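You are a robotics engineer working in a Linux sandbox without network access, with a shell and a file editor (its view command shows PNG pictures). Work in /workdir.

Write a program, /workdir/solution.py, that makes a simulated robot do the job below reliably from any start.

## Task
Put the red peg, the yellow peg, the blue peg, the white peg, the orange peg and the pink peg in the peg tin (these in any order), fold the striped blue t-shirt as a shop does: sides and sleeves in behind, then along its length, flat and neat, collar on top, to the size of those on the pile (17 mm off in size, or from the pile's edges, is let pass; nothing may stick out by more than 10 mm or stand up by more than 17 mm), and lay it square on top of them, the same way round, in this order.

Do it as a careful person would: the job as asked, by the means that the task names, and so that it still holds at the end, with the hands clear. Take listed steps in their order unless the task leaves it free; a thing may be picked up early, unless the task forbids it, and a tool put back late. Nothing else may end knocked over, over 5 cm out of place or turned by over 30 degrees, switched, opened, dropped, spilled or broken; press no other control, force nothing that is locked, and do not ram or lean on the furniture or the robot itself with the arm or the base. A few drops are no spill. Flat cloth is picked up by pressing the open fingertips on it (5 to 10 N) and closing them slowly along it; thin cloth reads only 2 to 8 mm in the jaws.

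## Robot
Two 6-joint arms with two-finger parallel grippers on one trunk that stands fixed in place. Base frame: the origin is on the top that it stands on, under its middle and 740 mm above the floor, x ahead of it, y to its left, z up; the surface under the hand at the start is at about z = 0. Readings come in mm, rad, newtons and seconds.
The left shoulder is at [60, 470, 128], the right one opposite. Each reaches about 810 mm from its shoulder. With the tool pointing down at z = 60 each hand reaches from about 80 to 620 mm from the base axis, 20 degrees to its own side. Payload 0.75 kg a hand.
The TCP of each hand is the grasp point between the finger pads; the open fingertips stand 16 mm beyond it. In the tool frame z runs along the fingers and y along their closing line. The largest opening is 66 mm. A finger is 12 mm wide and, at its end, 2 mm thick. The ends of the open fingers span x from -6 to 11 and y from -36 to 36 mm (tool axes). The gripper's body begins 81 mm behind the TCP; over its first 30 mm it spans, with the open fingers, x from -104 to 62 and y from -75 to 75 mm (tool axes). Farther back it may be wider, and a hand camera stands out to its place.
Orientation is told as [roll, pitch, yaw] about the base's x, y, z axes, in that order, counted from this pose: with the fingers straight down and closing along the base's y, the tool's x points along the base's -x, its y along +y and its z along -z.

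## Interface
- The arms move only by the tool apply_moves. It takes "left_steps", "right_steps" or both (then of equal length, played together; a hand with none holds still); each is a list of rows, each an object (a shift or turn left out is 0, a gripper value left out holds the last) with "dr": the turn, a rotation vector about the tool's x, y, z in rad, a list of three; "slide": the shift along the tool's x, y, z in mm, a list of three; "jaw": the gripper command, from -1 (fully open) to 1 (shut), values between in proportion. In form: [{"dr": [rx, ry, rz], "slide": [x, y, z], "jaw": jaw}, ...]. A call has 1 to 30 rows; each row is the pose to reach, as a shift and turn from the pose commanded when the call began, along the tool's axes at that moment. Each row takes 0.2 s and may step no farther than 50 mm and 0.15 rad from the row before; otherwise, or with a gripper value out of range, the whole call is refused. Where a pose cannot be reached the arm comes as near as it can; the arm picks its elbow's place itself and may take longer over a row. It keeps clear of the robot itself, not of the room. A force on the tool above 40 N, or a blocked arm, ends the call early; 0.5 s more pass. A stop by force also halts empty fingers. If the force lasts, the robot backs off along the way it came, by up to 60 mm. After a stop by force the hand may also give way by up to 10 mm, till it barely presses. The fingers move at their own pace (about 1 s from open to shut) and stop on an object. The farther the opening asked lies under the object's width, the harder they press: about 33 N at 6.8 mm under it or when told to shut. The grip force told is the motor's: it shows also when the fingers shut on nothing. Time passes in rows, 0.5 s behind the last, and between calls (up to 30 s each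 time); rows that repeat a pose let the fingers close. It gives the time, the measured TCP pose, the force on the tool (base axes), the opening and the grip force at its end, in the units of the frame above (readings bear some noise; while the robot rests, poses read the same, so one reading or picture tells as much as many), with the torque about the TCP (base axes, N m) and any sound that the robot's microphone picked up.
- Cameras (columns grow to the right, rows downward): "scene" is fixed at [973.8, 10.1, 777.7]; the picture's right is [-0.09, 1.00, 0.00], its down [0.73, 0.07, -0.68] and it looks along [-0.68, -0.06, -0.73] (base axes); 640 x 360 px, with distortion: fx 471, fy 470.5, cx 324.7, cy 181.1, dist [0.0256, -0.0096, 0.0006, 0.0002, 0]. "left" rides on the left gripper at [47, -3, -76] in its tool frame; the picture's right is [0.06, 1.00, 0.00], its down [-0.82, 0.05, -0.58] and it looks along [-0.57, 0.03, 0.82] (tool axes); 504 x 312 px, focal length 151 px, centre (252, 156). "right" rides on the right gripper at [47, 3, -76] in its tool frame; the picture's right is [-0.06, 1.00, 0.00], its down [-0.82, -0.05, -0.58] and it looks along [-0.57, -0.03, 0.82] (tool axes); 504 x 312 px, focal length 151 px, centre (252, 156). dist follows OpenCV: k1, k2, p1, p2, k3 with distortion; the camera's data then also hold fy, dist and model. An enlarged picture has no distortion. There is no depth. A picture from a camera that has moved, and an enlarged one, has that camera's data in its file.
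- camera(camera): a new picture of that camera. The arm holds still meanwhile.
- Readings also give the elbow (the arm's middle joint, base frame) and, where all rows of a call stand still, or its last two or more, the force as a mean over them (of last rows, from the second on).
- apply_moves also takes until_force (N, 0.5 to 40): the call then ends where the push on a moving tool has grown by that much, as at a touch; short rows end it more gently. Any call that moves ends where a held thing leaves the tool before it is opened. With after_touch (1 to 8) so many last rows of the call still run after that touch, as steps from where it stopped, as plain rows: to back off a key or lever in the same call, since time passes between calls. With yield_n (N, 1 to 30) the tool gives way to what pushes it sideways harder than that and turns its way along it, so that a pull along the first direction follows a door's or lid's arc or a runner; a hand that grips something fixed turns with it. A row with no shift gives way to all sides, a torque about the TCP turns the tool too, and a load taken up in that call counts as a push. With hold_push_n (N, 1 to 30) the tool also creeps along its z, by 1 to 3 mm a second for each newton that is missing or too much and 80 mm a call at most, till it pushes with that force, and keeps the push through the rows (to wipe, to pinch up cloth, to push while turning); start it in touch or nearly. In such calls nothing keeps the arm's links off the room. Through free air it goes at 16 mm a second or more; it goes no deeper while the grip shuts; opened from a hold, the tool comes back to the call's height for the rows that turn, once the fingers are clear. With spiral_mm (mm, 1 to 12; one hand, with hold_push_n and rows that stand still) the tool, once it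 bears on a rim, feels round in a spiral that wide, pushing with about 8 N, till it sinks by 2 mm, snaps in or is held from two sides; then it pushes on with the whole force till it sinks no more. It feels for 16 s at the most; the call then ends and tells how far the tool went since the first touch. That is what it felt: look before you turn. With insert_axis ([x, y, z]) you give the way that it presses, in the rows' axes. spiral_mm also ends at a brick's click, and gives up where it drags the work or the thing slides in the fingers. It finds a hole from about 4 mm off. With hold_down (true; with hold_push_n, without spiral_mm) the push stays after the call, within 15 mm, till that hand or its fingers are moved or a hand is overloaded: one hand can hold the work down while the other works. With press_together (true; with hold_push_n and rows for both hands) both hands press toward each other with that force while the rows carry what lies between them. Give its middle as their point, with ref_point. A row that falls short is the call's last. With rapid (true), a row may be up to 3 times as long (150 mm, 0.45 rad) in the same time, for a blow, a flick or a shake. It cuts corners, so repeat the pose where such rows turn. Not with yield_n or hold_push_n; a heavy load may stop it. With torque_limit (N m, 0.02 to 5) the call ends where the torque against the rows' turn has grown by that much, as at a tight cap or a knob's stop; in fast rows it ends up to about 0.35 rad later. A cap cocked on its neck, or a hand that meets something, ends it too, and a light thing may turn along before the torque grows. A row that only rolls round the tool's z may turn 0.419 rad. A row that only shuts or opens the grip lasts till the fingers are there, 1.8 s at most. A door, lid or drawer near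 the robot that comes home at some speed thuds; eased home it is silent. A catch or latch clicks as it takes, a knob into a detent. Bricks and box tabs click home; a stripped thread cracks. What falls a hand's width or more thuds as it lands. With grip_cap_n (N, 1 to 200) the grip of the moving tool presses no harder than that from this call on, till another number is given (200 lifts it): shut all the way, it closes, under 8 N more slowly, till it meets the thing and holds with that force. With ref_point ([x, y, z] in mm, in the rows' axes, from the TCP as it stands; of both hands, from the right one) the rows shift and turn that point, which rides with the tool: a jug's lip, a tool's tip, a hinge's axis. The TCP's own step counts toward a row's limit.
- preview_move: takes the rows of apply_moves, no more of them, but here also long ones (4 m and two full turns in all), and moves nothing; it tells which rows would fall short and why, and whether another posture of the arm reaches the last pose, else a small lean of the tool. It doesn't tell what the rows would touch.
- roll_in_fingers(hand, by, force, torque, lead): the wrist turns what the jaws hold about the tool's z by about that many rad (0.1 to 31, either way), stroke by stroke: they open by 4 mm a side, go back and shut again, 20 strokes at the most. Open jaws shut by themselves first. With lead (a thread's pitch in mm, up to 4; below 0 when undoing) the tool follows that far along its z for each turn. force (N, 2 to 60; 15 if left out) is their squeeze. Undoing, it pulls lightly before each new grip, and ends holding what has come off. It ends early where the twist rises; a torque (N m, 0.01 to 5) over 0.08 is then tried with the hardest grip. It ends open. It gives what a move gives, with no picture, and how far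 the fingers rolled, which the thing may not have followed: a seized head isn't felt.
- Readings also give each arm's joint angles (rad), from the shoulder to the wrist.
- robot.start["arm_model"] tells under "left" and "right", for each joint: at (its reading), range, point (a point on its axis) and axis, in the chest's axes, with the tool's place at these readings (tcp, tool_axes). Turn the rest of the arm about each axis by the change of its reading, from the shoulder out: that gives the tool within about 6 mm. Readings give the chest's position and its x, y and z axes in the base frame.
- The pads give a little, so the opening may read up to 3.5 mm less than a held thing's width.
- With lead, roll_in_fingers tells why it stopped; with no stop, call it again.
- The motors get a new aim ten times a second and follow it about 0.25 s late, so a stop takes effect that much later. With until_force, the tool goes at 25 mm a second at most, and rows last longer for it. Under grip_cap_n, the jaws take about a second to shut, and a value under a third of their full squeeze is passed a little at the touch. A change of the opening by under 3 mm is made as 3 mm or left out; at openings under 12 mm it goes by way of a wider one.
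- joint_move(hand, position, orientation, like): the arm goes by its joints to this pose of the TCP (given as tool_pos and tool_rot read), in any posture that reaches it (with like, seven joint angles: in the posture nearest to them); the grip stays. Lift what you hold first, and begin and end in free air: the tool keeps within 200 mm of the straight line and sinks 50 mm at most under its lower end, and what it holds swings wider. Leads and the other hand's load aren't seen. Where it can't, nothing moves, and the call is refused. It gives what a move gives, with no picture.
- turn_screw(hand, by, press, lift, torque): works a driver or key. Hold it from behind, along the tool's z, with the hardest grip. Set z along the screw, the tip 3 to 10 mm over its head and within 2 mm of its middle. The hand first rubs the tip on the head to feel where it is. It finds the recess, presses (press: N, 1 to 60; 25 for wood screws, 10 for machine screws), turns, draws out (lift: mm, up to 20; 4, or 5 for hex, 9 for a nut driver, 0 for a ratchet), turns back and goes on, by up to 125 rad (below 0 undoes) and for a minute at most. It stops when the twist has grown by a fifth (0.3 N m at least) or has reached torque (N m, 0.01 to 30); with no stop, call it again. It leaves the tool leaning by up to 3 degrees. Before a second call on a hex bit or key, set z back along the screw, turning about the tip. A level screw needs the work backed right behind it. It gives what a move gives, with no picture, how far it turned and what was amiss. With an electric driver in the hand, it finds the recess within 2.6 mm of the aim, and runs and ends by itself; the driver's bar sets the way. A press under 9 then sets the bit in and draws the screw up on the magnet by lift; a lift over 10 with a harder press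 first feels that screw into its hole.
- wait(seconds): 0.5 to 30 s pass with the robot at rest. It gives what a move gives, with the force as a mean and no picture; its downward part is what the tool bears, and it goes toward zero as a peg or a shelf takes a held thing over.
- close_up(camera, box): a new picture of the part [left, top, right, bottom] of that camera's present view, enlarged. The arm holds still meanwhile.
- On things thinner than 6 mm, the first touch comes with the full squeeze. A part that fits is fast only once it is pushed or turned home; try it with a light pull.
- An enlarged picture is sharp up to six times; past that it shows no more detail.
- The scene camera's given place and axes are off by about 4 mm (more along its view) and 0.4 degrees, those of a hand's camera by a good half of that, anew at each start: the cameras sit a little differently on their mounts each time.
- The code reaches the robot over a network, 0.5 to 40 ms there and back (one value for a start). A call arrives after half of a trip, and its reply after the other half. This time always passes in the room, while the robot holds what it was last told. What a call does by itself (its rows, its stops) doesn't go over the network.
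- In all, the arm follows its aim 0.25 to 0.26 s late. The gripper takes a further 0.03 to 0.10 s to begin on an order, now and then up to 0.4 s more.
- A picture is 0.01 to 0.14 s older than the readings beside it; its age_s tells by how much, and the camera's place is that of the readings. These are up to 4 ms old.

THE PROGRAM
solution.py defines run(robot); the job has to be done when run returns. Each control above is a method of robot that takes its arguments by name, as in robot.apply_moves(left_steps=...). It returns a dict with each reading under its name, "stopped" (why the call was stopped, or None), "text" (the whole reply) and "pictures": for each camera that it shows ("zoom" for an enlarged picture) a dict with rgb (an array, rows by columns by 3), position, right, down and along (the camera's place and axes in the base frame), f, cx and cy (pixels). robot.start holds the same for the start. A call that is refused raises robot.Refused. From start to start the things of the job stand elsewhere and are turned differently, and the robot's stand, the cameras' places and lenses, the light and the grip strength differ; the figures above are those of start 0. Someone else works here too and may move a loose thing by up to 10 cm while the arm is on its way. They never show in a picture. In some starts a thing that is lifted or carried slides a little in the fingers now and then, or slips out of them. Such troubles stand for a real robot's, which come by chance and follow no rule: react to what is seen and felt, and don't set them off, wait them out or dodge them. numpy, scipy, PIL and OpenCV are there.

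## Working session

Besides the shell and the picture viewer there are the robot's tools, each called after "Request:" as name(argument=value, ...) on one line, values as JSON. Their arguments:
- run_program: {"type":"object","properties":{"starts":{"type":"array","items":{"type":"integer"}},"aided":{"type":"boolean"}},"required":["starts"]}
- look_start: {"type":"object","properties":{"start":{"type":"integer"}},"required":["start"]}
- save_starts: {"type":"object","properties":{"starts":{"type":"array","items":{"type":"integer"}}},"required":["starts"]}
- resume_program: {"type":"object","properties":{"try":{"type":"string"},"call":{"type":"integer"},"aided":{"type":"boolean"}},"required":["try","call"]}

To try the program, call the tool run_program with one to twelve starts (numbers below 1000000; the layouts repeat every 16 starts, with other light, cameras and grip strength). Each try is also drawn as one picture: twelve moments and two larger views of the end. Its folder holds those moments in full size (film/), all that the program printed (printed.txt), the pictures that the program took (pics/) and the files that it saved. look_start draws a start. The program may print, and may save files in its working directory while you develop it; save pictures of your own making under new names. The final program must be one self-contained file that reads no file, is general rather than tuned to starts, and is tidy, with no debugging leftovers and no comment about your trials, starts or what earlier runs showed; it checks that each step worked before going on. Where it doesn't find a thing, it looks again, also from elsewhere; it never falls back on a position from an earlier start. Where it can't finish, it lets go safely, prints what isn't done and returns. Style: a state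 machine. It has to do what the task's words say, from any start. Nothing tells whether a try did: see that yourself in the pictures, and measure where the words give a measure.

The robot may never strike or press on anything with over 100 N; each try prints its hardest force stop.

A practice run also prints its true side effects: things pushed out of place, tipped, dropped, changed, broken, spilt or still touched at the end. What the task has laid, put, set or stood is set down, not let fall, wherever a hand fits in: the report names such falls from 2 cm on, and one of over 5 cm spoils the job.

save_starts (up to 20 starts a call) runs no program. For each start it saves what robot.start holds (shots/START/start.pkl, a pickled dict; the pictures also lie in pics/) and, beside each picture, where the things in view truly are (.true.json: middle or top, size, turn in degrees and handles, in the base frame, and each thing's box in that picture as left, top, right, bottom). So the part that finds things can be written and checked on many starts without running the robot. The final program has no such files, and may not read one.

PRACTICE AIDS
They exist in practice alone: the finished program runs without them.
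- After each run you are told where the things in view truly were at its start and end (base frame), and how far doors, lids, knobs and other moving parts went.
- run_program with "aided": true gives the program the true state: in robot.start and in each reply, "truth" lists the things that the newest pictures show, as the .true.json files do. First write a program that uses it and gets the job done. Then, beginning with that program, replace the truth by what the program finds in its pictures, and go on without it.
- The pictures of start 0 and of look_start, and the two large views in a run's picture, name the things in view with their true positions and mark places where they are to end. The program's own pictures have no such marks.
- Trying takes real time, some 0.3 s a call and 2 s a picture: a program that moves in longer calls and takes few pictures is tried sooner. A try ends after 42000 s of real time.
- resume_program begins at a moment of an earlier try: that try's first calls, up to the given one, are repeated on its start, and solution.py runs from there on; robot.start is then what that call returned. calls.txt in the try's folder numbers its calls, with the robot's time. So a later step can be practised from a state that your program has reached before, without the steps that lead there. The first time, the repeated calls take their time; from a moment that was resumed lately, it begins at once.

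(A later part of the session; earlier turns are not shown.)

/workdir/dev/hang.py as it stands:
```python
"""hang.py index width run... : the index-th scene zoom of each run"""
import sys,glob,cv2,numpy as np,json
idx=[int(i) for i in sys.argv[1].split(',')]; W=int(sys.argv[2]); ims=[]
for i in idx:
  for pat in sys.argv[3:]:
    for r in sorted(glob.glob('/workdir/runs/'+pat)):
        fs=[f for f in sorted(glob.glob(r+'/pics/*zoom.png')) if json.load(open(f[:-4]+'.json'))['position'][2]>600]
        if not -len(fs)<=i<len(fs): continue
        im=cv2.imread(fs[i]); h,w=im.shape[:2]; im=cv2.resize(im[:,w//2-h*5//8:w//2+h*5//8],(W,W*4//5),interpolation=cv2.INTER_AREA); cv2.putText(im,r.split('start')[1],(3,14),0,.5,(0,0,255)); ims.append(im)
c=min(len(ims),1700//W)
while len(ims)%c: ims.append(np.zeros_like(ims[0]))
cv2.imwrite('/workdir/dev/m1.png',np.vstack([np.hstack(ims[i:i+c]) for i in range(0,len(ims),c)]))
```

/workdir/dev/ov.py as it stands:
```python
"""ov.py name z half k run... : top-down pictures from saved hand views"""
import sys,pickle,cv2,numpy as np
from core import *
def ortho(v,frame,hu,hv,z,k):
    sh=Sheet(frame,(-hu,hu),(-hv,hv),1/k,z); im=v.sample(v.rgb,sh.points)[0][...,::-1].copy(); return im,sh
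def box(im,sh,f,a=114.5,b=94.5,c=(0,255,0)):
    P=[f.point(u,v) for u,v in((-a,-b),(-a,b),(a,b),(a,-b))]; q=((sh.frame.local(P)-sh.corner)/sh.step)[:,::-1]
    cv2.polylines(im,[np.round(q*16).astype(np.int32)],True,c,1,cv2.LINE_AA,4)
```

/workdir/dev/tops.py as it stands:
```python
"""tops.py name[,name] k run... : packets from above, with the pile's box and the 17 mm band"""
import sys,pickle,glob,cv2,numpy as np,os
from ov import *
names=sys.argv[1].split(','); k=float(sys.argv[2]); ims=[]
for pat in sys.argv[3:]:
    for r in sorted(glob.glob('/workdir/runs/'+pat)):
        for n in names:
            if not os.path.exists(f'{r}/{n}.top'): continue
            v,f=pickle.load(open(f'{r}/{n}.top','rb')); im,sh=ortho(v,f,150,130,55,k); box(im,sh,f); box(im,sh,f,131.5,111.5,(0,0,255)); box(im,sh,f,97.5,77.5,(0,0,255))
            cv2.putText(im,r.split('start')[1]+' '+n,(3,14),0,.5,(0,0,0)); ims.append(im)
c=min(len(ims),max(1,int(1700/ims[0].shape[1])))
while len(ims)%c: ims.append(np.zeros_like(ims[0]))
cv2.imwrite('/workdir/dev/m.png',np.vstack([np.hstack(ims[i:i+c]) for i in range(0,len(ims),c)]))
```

Request:
run_program(starts=[12,28,44,60,76,92,108,124], aided=true)

```text
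start 12: the program ran to its end; ended at 78 s after 42 calls; force stops 0; side effects: wl pile was pushed out of place; picture: runs/016_start12/film.png
truly, at the start (base frame, mm): peg middle [578.0, -381.0, 8.0], turned 97.0 degrees; tin top [244.0, -294.0, 4.0], turned 93.0 degrees; peg middle [569.0, -241.0, 8.0], turned -92.0 degrees; peg middle [377.0, -272.0, 8.0], turned 120.0 degrees; peg middle [512.0, -274.0, 8.0], turned 120.0 degrees; peg middle [462.0, -386.0, 8.0], turned -113.0 degrees; peg middle [406.0, -155.0, 8.0], turned 101.0 degrees; striped blue t-shirt middle [334.0, 100.0, 2.0], its own corners (two of the hem, then the upper outer ends) [[565.0, -67.0, 2.0], [566.0, 266.0, 2.0], [219.0, 352.0, 3.0], [219.0, -152.0, 3.0]], the middle of its top edge [131.0, 100.0, 2.0], 100% lying open; folded cream t-shirt middle [354.0, 540.0, 31.0], turned 106.0 degrees; peg tin middle [244.0, -294.0, 25.0], turned 93.0 degrees; folded red t-shirt middle [345.0, 529.0, 10.0], turned 104.0 degrees
truly, at the end (base frame, mm): peg middle [578.0, -381.0, 8.0], turned 97.0 degrees; tin top [244.0, -294.0, 4.0], turned 93.0 degrees; peg middle [569.0, -241.0, 8.0], turned -92.0 degrees; peg middle [377.0, -272.0, 8.0], turned 120.0 degrees; peg middle [512.0, -274.0, 8.0], turned 120.0 degrees; peg middle [462.0, -386.0, 8.0], turned -113.0 degrees; peg middle [406.0, -155.0, 8.0], turned 101.0 degrees; striped blue t-shirt middle [284.0, 243.0, 56.0], its own corners (two of the hem, then the upper outer ends) [[184.0, 175.0, 46.0], [214.0, 317.0, 50.0], [214.0, 254.0, 49.0], [184.0, 175.0, 49.0]], the middle of its top edge [181.0, 251.0, 43.0], 30% lying open; peg tin middle [244.0, -294.0, 25.0], turned 93.0 degrees; folded cream t-shirt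 middle [282.0, 241.0, 31.0], turned 91.0 degrees; folded red t-shirt middle [279.0, 240.0, 10.0], turned 91.0 degrees

start 28: the program ran to its end; ended at 77 s after 42 calls; force stops 0; side effects: wl pile was pushed out of place; picture: runs/016_start28/film.png
truly, at the start (base frame, mm): peg middle [578.0, -381.0, 8.0], turned 97.0 degrees; tin top [244.0, -294.0, 4.0], turned 93.0 degrees; peg middle [569.0, -241.0, 8.0], turned -92.0 degrees; peg middle [377.0, -272.0, 8.0], turned 120.0 degrees; peg middle [512.0, -274.0, 8.0], turned 120.0 degrees; peg middle [462.0, -386.0, 8.0], turned -113.0 degrees; peg middle [406.0, -155.0, 8.0], turned 101.0 degrees; striped blue t-shirt middle [334.0, 100.0, 2.0], its own corners (two of the hem, then the upper outer ends) [[565.0, -67.0, 2.0], [566.0, 266.0, 2.0], [219.0, 352.0, 3.0], [219.0, -152.0, 3.0]], the middle of its top edge [131.0, 100.0, 2.0], 100% lying open; folded cream t-shirt middle [354.0, 540.0, 31.0], turned 106.0 degrees; folded red t-shirt middle [345.0, 529.0, 10.0], turned 104.0 degrees; peg tin middle [244.0, -294.0, 25.0], turned 93.0 degrees
truly, at the end (base frame, mm): peg middle [578.0, -381.0, 8.0], turned 97.0 degrees; tin top [244.0, -294.0, 4.0], turned 93.0 degrees; peg middle [569.0, -241.0, 8.0], turned -92.0 degrees; peg middle [377.0, -272.0, 8.0], turned 120.0 degrees; peg middle [512.0, -274.0, 8.0], turned 120.0 degrees; peg middle [462.0, -386.0, 8.0], turned -113.0 degrees; peg middle [406.0, -155.0, 8.0], turned 101.0 degrees; striped blue t-shirt middle [292.0, 232.0, 56.0], its own corners (two of the hem, then the upper outer ends) [[208.0, 183.0, 46.0], [210.0, 242.0, 48.0], [247.0, 183.0, 53.0], [211.0, 262.0, 59.0]], the middle of its top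 edge [179.0, 245.0, 43.0], 28% lying open; peg tin middle [244.0, -294.0, 25.0], turned 93.0 degrees; folded cream t-shirt middle [281.0, 231.0, 31.0], turned 92.0 degrees; folded red t-shirt middle [279.0, 229.0, 10.0], turned 90.0 degrees

start 44: the program ran to its end; ended at 76 s after 42 calls; force stops 0; side effects: wl pile was pushed out of place; picture: runs/016_start44/film.png
truly, at the start (base frame, mm): peg middle [578.0, -381.0, 8.0], turned 97.0 degrees; tin top [244.0, -294.0, 4.0], turned 93.0 degrees; peg middle [569.0, -241.0, 8.0], turned -92.0 degrees; peg middle [377.0, -272.0, 8.0], turned 120.0 degrees; peg middle [512.0, -274.0, 8.0], turned 120.0 degrees; peg middle [462.0, -386.0, 8.0], turned -113.0 degrees; peg middle [406.0, -155.0, 8.0], turned 101.0 degrees; striped blue t-shirt middle [334.0, 100.0, 2.0], its own corners (two of the hem, then the upper outer ends) [[565.0, -67.0, 2.0], [566.0, 266.0, 2.0], [219.0, 352.0, 3.0], [219.0, -152.0, 3.0]], the middle of its top edge [131.0, 100.0, 2.0], 100% lying open; folded cream t-shirt middle [354.0, 540.0, 31.0], turned 106.0 degrees; folded red t-shirt middle [345.0, 529.0, 10.0], turned 104.0 degrees; peg tin middle [244.0, -294.0, 25.0], turned 93.0 degrees
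truly, at the end (base frame, mm): peg middle [578.0, -381.0, 8.0], turned 97.0 degrees; tin top [244.0, -294.0, 4.0], turned 93.0 degrees; peg middle [569.0, -241.0, 8.0], turned -92.0 degrees; peg middle [377.0, -272.0, 8.0], turned 120.0 degrees; peg middle [512.0, -274.0, 8.0], turned 120.0 degrees; peg middle [462.0, -386.0, 8.0], turned -113.0 degrees; peg middle [406.0, -155.0, 8.0], turned 101.0 degrees; striped blue t-shirt middle [288.0, 248.0, 55.0], its own corners (two of the hem, then the upper outer ends) [[204.0, 213.0, 60.0], [215.0, 290.0, 52.0], [220.0, 229.0, 51.0], [225.0, 264.0, 58.0]], the middle of its top edge [175.0, 250.0, 43.0], 29% lying open; peg tin middle [244.0, -294.0, 25.0], turned 93.0 degrees; folded cream t-shirt middle [282.0, 243.0, 31.0], turned 90.0 degrees; folded red t-shirt middle [278.0, 241.0, 10.0], turned 91.0 degrees

start 60: the program ran to its end; ended at 77 s after 42 calls; force stops 0; side effects: wl pile was pushed out of place; picture: runs/016_start60/film.png
truly, at the start (base frame, mm): peg middle [578.0, -381.0, 8.0], turned 97.0 degrees; tin top [244.0, -294.0, 4.0], turned 93.0 degrees; peg middle [569.0, -241.0, 8.0], turned -92.0 degrees; peg middle [377.0, -272.0, 8.0], turned 120.0 degrees; peg middle [512.0, -274.0, 8.0], turned 120.0 degrees; peg middle [462.0, -386.0, 8.0], turned -113.0 degrees; peg middle [406.0, -155.0, 8.0], turned 101.0 degrees; striped blue t-shirt middle [334.0, 100.0, 2.0], its own corners (two of the hem, then the upper outer ends) [[565.0, -67.0, 2.0], [566.0, 266.0, 2.0], [219.0, 352.0, 3.0], [219.0, -152.0, 3.0]], the middle of its top edge [131.0, 100.0, 2.0], 100% lying open; folded cream t-shirt middle [354.0, 540.0, 31.0], turned 106.0 degrees; folded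 red t-shirt middle [345.0, 529.0, 10.0], turned 104.0 degrees; peg tin middle [244.0, -294.0, 25.0], turned 93.0 degrees
truly, at the end (base frame, mm): peg middle [578.0, -381.0, 8.0], turned 97.0 degrees; tin top [244.0, -294.0, 4.0], turned 93.0 degrees; peg middle [569.0, -241.0, 8.0], turned -92.0 degrees; peg middle [377.0, -272.0, 8.0], turned 120.0 degrees; peg middle [512.0, -274.0, 8.0], turned 120.0 degrees; peg middle [462.0, -386.0, 8.0], turned -113.0 degrees; peg middle [406.0, -155.0, 8.0], turned 101.0 degrees; striped blue t-shirt middle [293.0, 244.0, 57.0], its own corners (two of the hem, then the upper outer ends) [[205.0, 214.0, 49.0], [202.0, 257.0, 57.0], [231.0, 213.0, 63.0], [245.0, 291.0, 67.0]], the middle of its top edge [187.0, 250.0, 46.0], 27% lying open; peg tin middle [244.0, -294.0, 25.0], turned 93.0 degrees; folded cream t-shirt middle [284.0, 235.0, 31.0], turned 91.0 degrees; folded red t-shirt middle [280.0, 235.0, 10.0], turned 91.0 degrees

start 76: the program ran to its end; ended at 78 s after 42 calls; force stops 0; side effects: wl pile was pushed out of place; picture: runs/016_start76/film.png
truly, at the start (base frame, mm): peg middle [578.0, -381.0, 8.0], turned 97.0 degrees; tin top [244.0, -294.0, 4.0], turned 93.0 degrees; peg middle [569.0, -241.0, 8.0], turned -92.0 degrees; peg middle [377.0, -272.0, 8.0], turned 120.0 degrees; peg middle [512.0, -274.0, 8.0], turned 120.0 degrees; peg middle [462.0, -386.0, 8.0], turned -113.0 degrees; peg middle [406.0, -155.0, 8.0], turned 101.0 degrees; striped blue t-shirt middle [334.0, 100.0, 2.0], its own corners (two of the hem, then the upper outer ends) [[565.0, -67.0, 2.0], [566.0, 266.0, 2.0], [219.0, 352.0, 3.0], [219.0, -152.0, 3.0]], the middle of its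 top edge [131.0, 100.0, 2.0], 100% lying open; peg tin middle [244.0, -294.0, 25.0], turned 93.0 degrees
truly, at the end (base frame, mm): peg middle [578.0, -381.0, 8.0], turned 97.0 degrees; tin top [244.0, -294.0, 4.0], turned 93.0 degrees; peg middle [569.0, -241.0, 8.0], turned -92.0 degrees; peg middle [377.0, -272.0, 8.0], turned 120.0 degrees; peg middle [512.0, -274.0, 8.0], turned 120.0 degrees; peg middle [462.0, -386.0, 8.0], turned -113.0 degrees; peg middle [406.0, -155.0, 8.0], turned 101.0 degrees; striped blue t-shirt middle [286.0, 248.0, 54.0], its own corners (two of the hem, then the upper outer ends) [[203.0, 163.0, 45.0], [196.0, 314.0, 46.0], [214.0, 231.0, 46.0], [202.0, 242.0, 45.0]], the middle of its top edge [176.0, 253.0, 43.0], 31% lying open; peg tin middle [244.0, -294.0, 25.0], turned 93.0 degrees; folded cream t-shirt middle [283.0, 239.0, 31.0], turned 90.0 degrees; folded red t-shirt middle [279.0, 236.0, 10.0], turned 91.0 degrees

start 92: the program ran to its end; ended at 77 s after 42 calls; force stops 0; side effects: wl pile was pushed out of place; picture: runs/016_start92/film.png
truly, at the start (base frame, mm): peg middle [578.0, -381.0, 8.0], turned 97.0 degrees; tin top [244.0, -294.0, 4.0], turned 93.0 degrees; peg middle [569.0, -241.0, 8.0], turned -92.0 degrees; peg middle [377.0, -272.0, 8.0], turned 120.0 degrees; peg middle [512.0, -274.0, 8.0], turned 120.0 degrees; peg middle [462.0, -386.0, 8.0], turned -113.0 degrees; peg middle [406.0, -155.0, 8.0], turned 101.0 degrees; striped blue t-shirt middle [334.0, 100.0, 2.0], its own corners (two of the hem, then the upper outer ends) [[565.0, -67.0, 2.0], [566.0, 266.0, 2.0], [219.0, 352.0, 3.0], [219.0, -152.0, 3.0]], the middle of its top edge [131.0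, 100.0, 2.0], 100% lying open; folded cream t-shirt middle [354.0, 540.0, 31.0], turned 106.0 degrees; folded red t-shirt middle [345.0, 529.0, 10.0], turned 104.0 degrees; peg tin middle [244.0, -294.0, 25.0], turned 93.0 degrees
truly, at the end (base frame, mm): peg middle [578.0, -381.0, 8.0], turned 97.0 degrees; tin top [244.0, -294.0, 4.0], turned 93.0 degrees; peg middle [569.0, -241.0, 8.0], turned -92.0 degrees; peg middle [377.0, -272.0, 8.0], turned 120.0 degrees; peg middle [512.0, -274.0, 8.0], turned 120.0 degrees; peg middle [462.0, -386.0, 8.0], turned -113.0 degrees; peg middle [406.0, -155.0, 8.0], turned 101.0 degrees; striped blue t-shirt middle [297.0, 241.0, 57.0], its own corners (two of the hem, then the upper outer ends) [[234.0, 191.0, 51.0], [217.0, 264.0, 46.0], [247.0, 203.0, 51.0], [222.0, 275.0, 58.0]], the middle of its top edge [183.0, 244.0, 43.0], 28% lying open; peg tin middle [244.0, -294.0, 25.0], turned 93.0 degrees; folded cream t-shirt middle [282.0, 239.0, 31.0], turned 92.0 degrees; folded red t-shirt middle [278.0, 235.0, 10.0], turned 91.0 degrees

start 108: the program ran to its end; ended at 77 s after 42 calls; force stops 0; side effects: wl pile was pushed out of place; picture: runs/016_start108/film.png
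truly, at the start (base frame, mm): peg middle [578.0, -381.0, 8.0], turned 97.0 degrees; tin top [244.0, -294.0, 4.0], turned 93.0 degrees; peg middle [569.0, -241.0, 8.0], turned -92.0 degrees; peg middle [377.0, -272.0, 8.0], turned 120.0 degrees; peg middle [512.0, -274.0, 8.0], turned 120.0 degrees; peg middle [462.0, -386.0, 8.0], turned -113.0 degrees; peg middle [406.0, -155.0, 8.0], turned 101.0 degrees; striped blue t-shirt middle [334.0, 100.0, 2.0], its own corners (two of the hem, then the upper outer ends) [[565.0, -67.0, 2.0], [566.0, 266.0, 2.0], [219.0, 352.0, 3.0], [219.0, -152.0, 3.0]], the middle of its top edge [131.0, 100.0, 2.0], 100% lying open; peg tin middle [244.0, -294.0, 25.0], turned 93.0 degrees
truly, at the end (base frame, mm): peg middle [578.0, -381.0, 8.0], turned 97.0 degrees; tin top [244.0, -294.0, 4.0], turned 93.0 degrees; peg middle [569.0, -241.0, 8.0], turned -92.0 degrees; peg middle [377.0, -272.0, 8.0], turned 120.0 degrees; peg middle [512.0, -274.0, 8.0], turned 120.0 degrees; peg middle [462.0, -386.0, 8.0], turned -113.0 degrees; peg middle [406.0, -155.0, 8.0], turned 101.0 degrees; striped blue t-shirt middle [289.0, 245.0, 55.0], its own corners (two of the hem, then the upper outer ends) [[192.0, 182.0, 50.0], [201.0, 279.0, 52.0], [228.0, 220.0, 49.0], [229.0, 264.0, 59.0]], the middle of its top edge [177.0, 243.0, 43.0], 29% lying open; peg tin middle [244.0, -294.0, 25.0], turned 93.0 degrees; folded cream t-shirt middle [283.0, 242.0, 31.0], turned 91.0 degrees; folded red t-shirt middle [278.0, 239.0, 10.0], turned 91.0 degrees

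start 124: the program ran to its end; ended at 77 s after 42 calls; force stops 0; side effects: wl pile was pushed out of place; picture: runs/016_start124/film.png
truly, at the start (base frame, mm): peg middle [578.0, -381.0, 8.0], turned 97.0 degrees; tin top [244.0, -294.0, 4.0], turned 93.0 degrees; peg middle [569.0, -241.0, 8.0], turned -92.0 degrees; peg middle [377.0, -272.0, 8.0], turned 120.0 degrees; peg middle [512.0, -274.0, 8.0], turned 120.0 degrees; peg middle [462.0, -386.0, 8.0], turned -113.0 degrees; peg middle [406.0, -155.0, 8.0], turned 101.0 degrees; striped blue t-shirt middle [334.0, 100.0, 2.0], its own corners (two of the hem, then the upper outer ends) [[565.0, -67.0, 2.0], [565.0, 266.0, 2.0], [219.0, 352.0, 3.0], [219.0, -152.0, 3.0]], the middle of its top edge [131.0, 100.0, 2.0], 100% lying open; peg tin middle [244.0, -294.0, 25.0], turned 93.0 degrees
truly, at the end (base frame, mm): peg middle [578.0, -381.0, 8.0], turned 97.0 degrees; tin top [244.0, -294.0, 4.0], turned 93.0 degrees; peg middle [569.0, -241.0, 8.0], turned -92.0 degrees; peg middle [377.0, -272.0, 8.0], turned 120.0 degrees; peg middle [512.0, -274.0, 8.0], turned 120.0 degrees; peg middle [462.0, -386.0, 8.0], turned -113.0 degrees; peg middle [406.0, -155.0, 8.0], turned 101.0 degrees; striped blue t-shirt middle [294.0, 248.0, 56.0], its own corners (two of the hem, then the upper outer ends) [[226.0, 220.0, 52.0], [210.0, 285.0, 46.0], [220.0, 221.0, 53.0], [256.0, 299.0, 62.0]], the middle of its top edge [179.0, 245.0, 43.0], 28% lying open; peg tin middle [244.0, -294.0, 25.0], turned 93.0 degrees; folded cream t-shirt middle [282.0, 240.0, 31.0], turned 92.0 degrees; folded red t-shirt middle [279.0, 236.0, 10.0], turned 90.0 degrees
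```

```bash
cd /workdir/runs; for r in 12 28 44 60 76 92 108 124; do echo == $r; grep -E "^strip|T packet|core.Trouble|^top" 016_start$r/log.txt | cut -c1-190| sed 's/er=.*F=/F=/'; done; cd ../dev; python3 tops.py packet 1.6 016*t{12,28,44,60,76,92,108,124}; python3 hang.py 0,1 420 016*t{12,28,44,60,76,92,108,124}
```

```text
== 12
strip [550.1  46.    0. ] -0.2 424.0 167.0 [-87. -85. -83. -84. -83. -84. -82. -81. -80. -79.] [86. 85. 84. 84. 84. 83. 82. 82. 80. 79.]
top t=66.8 rt=1259 l p=[125.4 319.  276.9] e=[-1.1 -2.2 -0.1] F=[ 1.4 -2.8  4.4] w=4.0
top t=66.8 rt=1259 r p=[130.5 168.5 279.2] e=[-2.   4.2  2.2] F=[ -0.8 -16.7  -8.4] w=3.5
  T packet top 79.0 open 0.3 own [[184, 175, 46], [214, 317, 50], [214, 254, 49], [184, 175, 49]] neck [181.0, 251.0, 43.0] 
== 28
strip [554.7  49.2   0. ] 1.1 421.0 164.0 [-79. -88. -79. -80. -81. -81. -81. -83. -86. -84.] [80. 80. 81. 82. 83. 83. 83. 83. 82. 81.]
top t=65.8 rt=1300 l p=[131.2 293.1 277.6] e=[-1.3 -3.2  0.6] F=[ 1.1 -6.3  3.9] w=6.3
top t=65.8 rt=1300 r p=[134.7 159.7 277.7] e=[-5.   1.2  0.7] F=[-0.4 -7.8 -3.6] w=5.9
  T packet top 77.0 open 0.28 own [[208, 183, 46], [210, 242, 48], [247, 183, 53], [211, 262, 59]] neck [179.0, 245.0, 43.0] 
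== 44
strip [553.7  38.2   0. ] -0.7 416.0 186.0 [-94. -94. -93. -93. -94. -94. -93. -93. -90. -89.] [91. 93. 93. 96. 96. 95. 93. 91. 90. 87.]
top t=65.2 rt=1186 l p=[128.7 288.7 278. ] e=[-1.2 -2.2  1. ] F=[ 1.1 -7.6  4.8] w=7.7
top t=65.2 rt=1186 r p=[129.9 204.5 278.7] e=[-3.1  1.5  1.7] F=[ -0.9 -15.8  -7.6] w=6.2
  T packet top 80.0 open 0.29 own [[204, 213, 60], [215, 290, 52], [220, 229, 51], [225, 264, 58]] neck [175.0, 250.0, 43.0] 
== 60
strip [552.5  39.    0. ] -0.2 425.0 180.0 [-92. -91. -89. -90. -91. -91. -90. -90. -89. -86.] [86. 89. 91. 94. 94. 94. 92. 88. 85. 83.]
top t=65.8 rt=1336 l p=[128.9 286.1 278.4] e=[-2.1 -0.8  1.4] F=[ 2.4 -7.7  4.9] w=4.2
top t=65.8 rt=1336 r p=[132.3 189.5 278.8] e=[-2.8  2.4  1.8] F=[-0.5 -9.4 -5. ] w=5.9
  T packet top 79.0 open 0.27 own [[205, 214, 49], [202, 257, 57], [231, 213, 63], [245, 291, 67]] neck [187.0, 250.0, 46.0] 
== 76
strip [555.2  50.8   0. ] 1.0 426.0 169.0 [-83. -89. -82. -82. -83. -83. -82. -87. -90. -90.] [81. 83. 84. 86. 86. 85. 85. 86. 85. 84.]
top t=66.4 rt=1237 l p=[129.3 323.  275.1] e=[-2.5  0.1 -1.9] F=[ 0.8 -5.3  4.7] w=4.2
top t=66.4 rt=1237 r p=[136.5 164.2 276.5] e=[-1.4  0.2 -0.5] F=[ -1.8 -15.2  -6.8] w=3.0
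  T packet top 80.0 open 0.31 own [[203, 163, 45], [196, 314, 46], [214, 231, 46], [202, 242, 45]] neck [176.0, 253.0, 43.0] 
== 92
strip [553.1  44.9   0. ] -0.3 418.0 172.0 [-86. -87. -85. -85. -85. -85. -85. -88. -88. -89.] [86. 86. 85. 85. 86. 86. 85. 87. 88. 87.]
top t=65.1 rt=1287 l p=[133.1 311.8 279.5] e=[-0.9 -3.1  2.5] F=[ 1.4 -3.6  3.9] w=6.4
top t=65.1 rt=1287 r p=[134.9 171.1 276.6] e=[-5.3  2.  -0.4] F=[ -1.1 -10.2  -4.2] w=4.6
  T packet top 77.0 open 0.28 own [[234, 191, 51], [217, 264, 46], [247, 203, 51], [222, 275, 58]] neck [183.0, 244.0, 43.0] 
== 108
strip [553.   37.3   0. ] -1.2 420.0 185.0 [-93. -94. -92. -92. -93. -93. -91. -90. -89. -89.] [90. 92. 93. 96. 95. 94. 91. 89. 86. 85.]
top t=65.9 rt=1172 l p=[128.9 286.9 277.3] e=[-1.3 -1.   0.3] F=[ 1.2 -8.7  3.9] w=6.7
top t=65.9 rt=1172 r p=[130.  202.8 278.5] e=[-4.3  1.8  1.5] F=[ -2.1 -16.5  -7.1] w=4.4
  T packet top 80.0 open 0.29 own [[192, 182, 50], [201, 279, 52], [228, 220, 49], [229, 264, 59]] neck [177.0, 243.0, 43.0] 
== 124
strip [553.   42.7   0. ] -0.1 423.0 183.0 [-92. -93. -91. -91. -92. -92. -91. -92. -92. -89.] [91. 91. 91. 91. 91. 92. 93. 93. 90. 89.]
top t=66.1 rt=1320 l p=[129.2 289.9 279.4] e=[-1.8 -1.5  2.4] F=[ 0.8 -6.2  4.8] w=6.8
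top t=66.1 rt=1320 r p=[134.7 188.3 278.7] e=[-2.5 -0.3  1.7] F=[ -1.1 -11.5  -5.5] w=4.6
  T packet top 81.0 open 0.28 own [[226, 220, 52], [210, 285, 46], [220, 221, 53], [256, 299, 62]] neck [179.0, 245.0, 43.0] 
```

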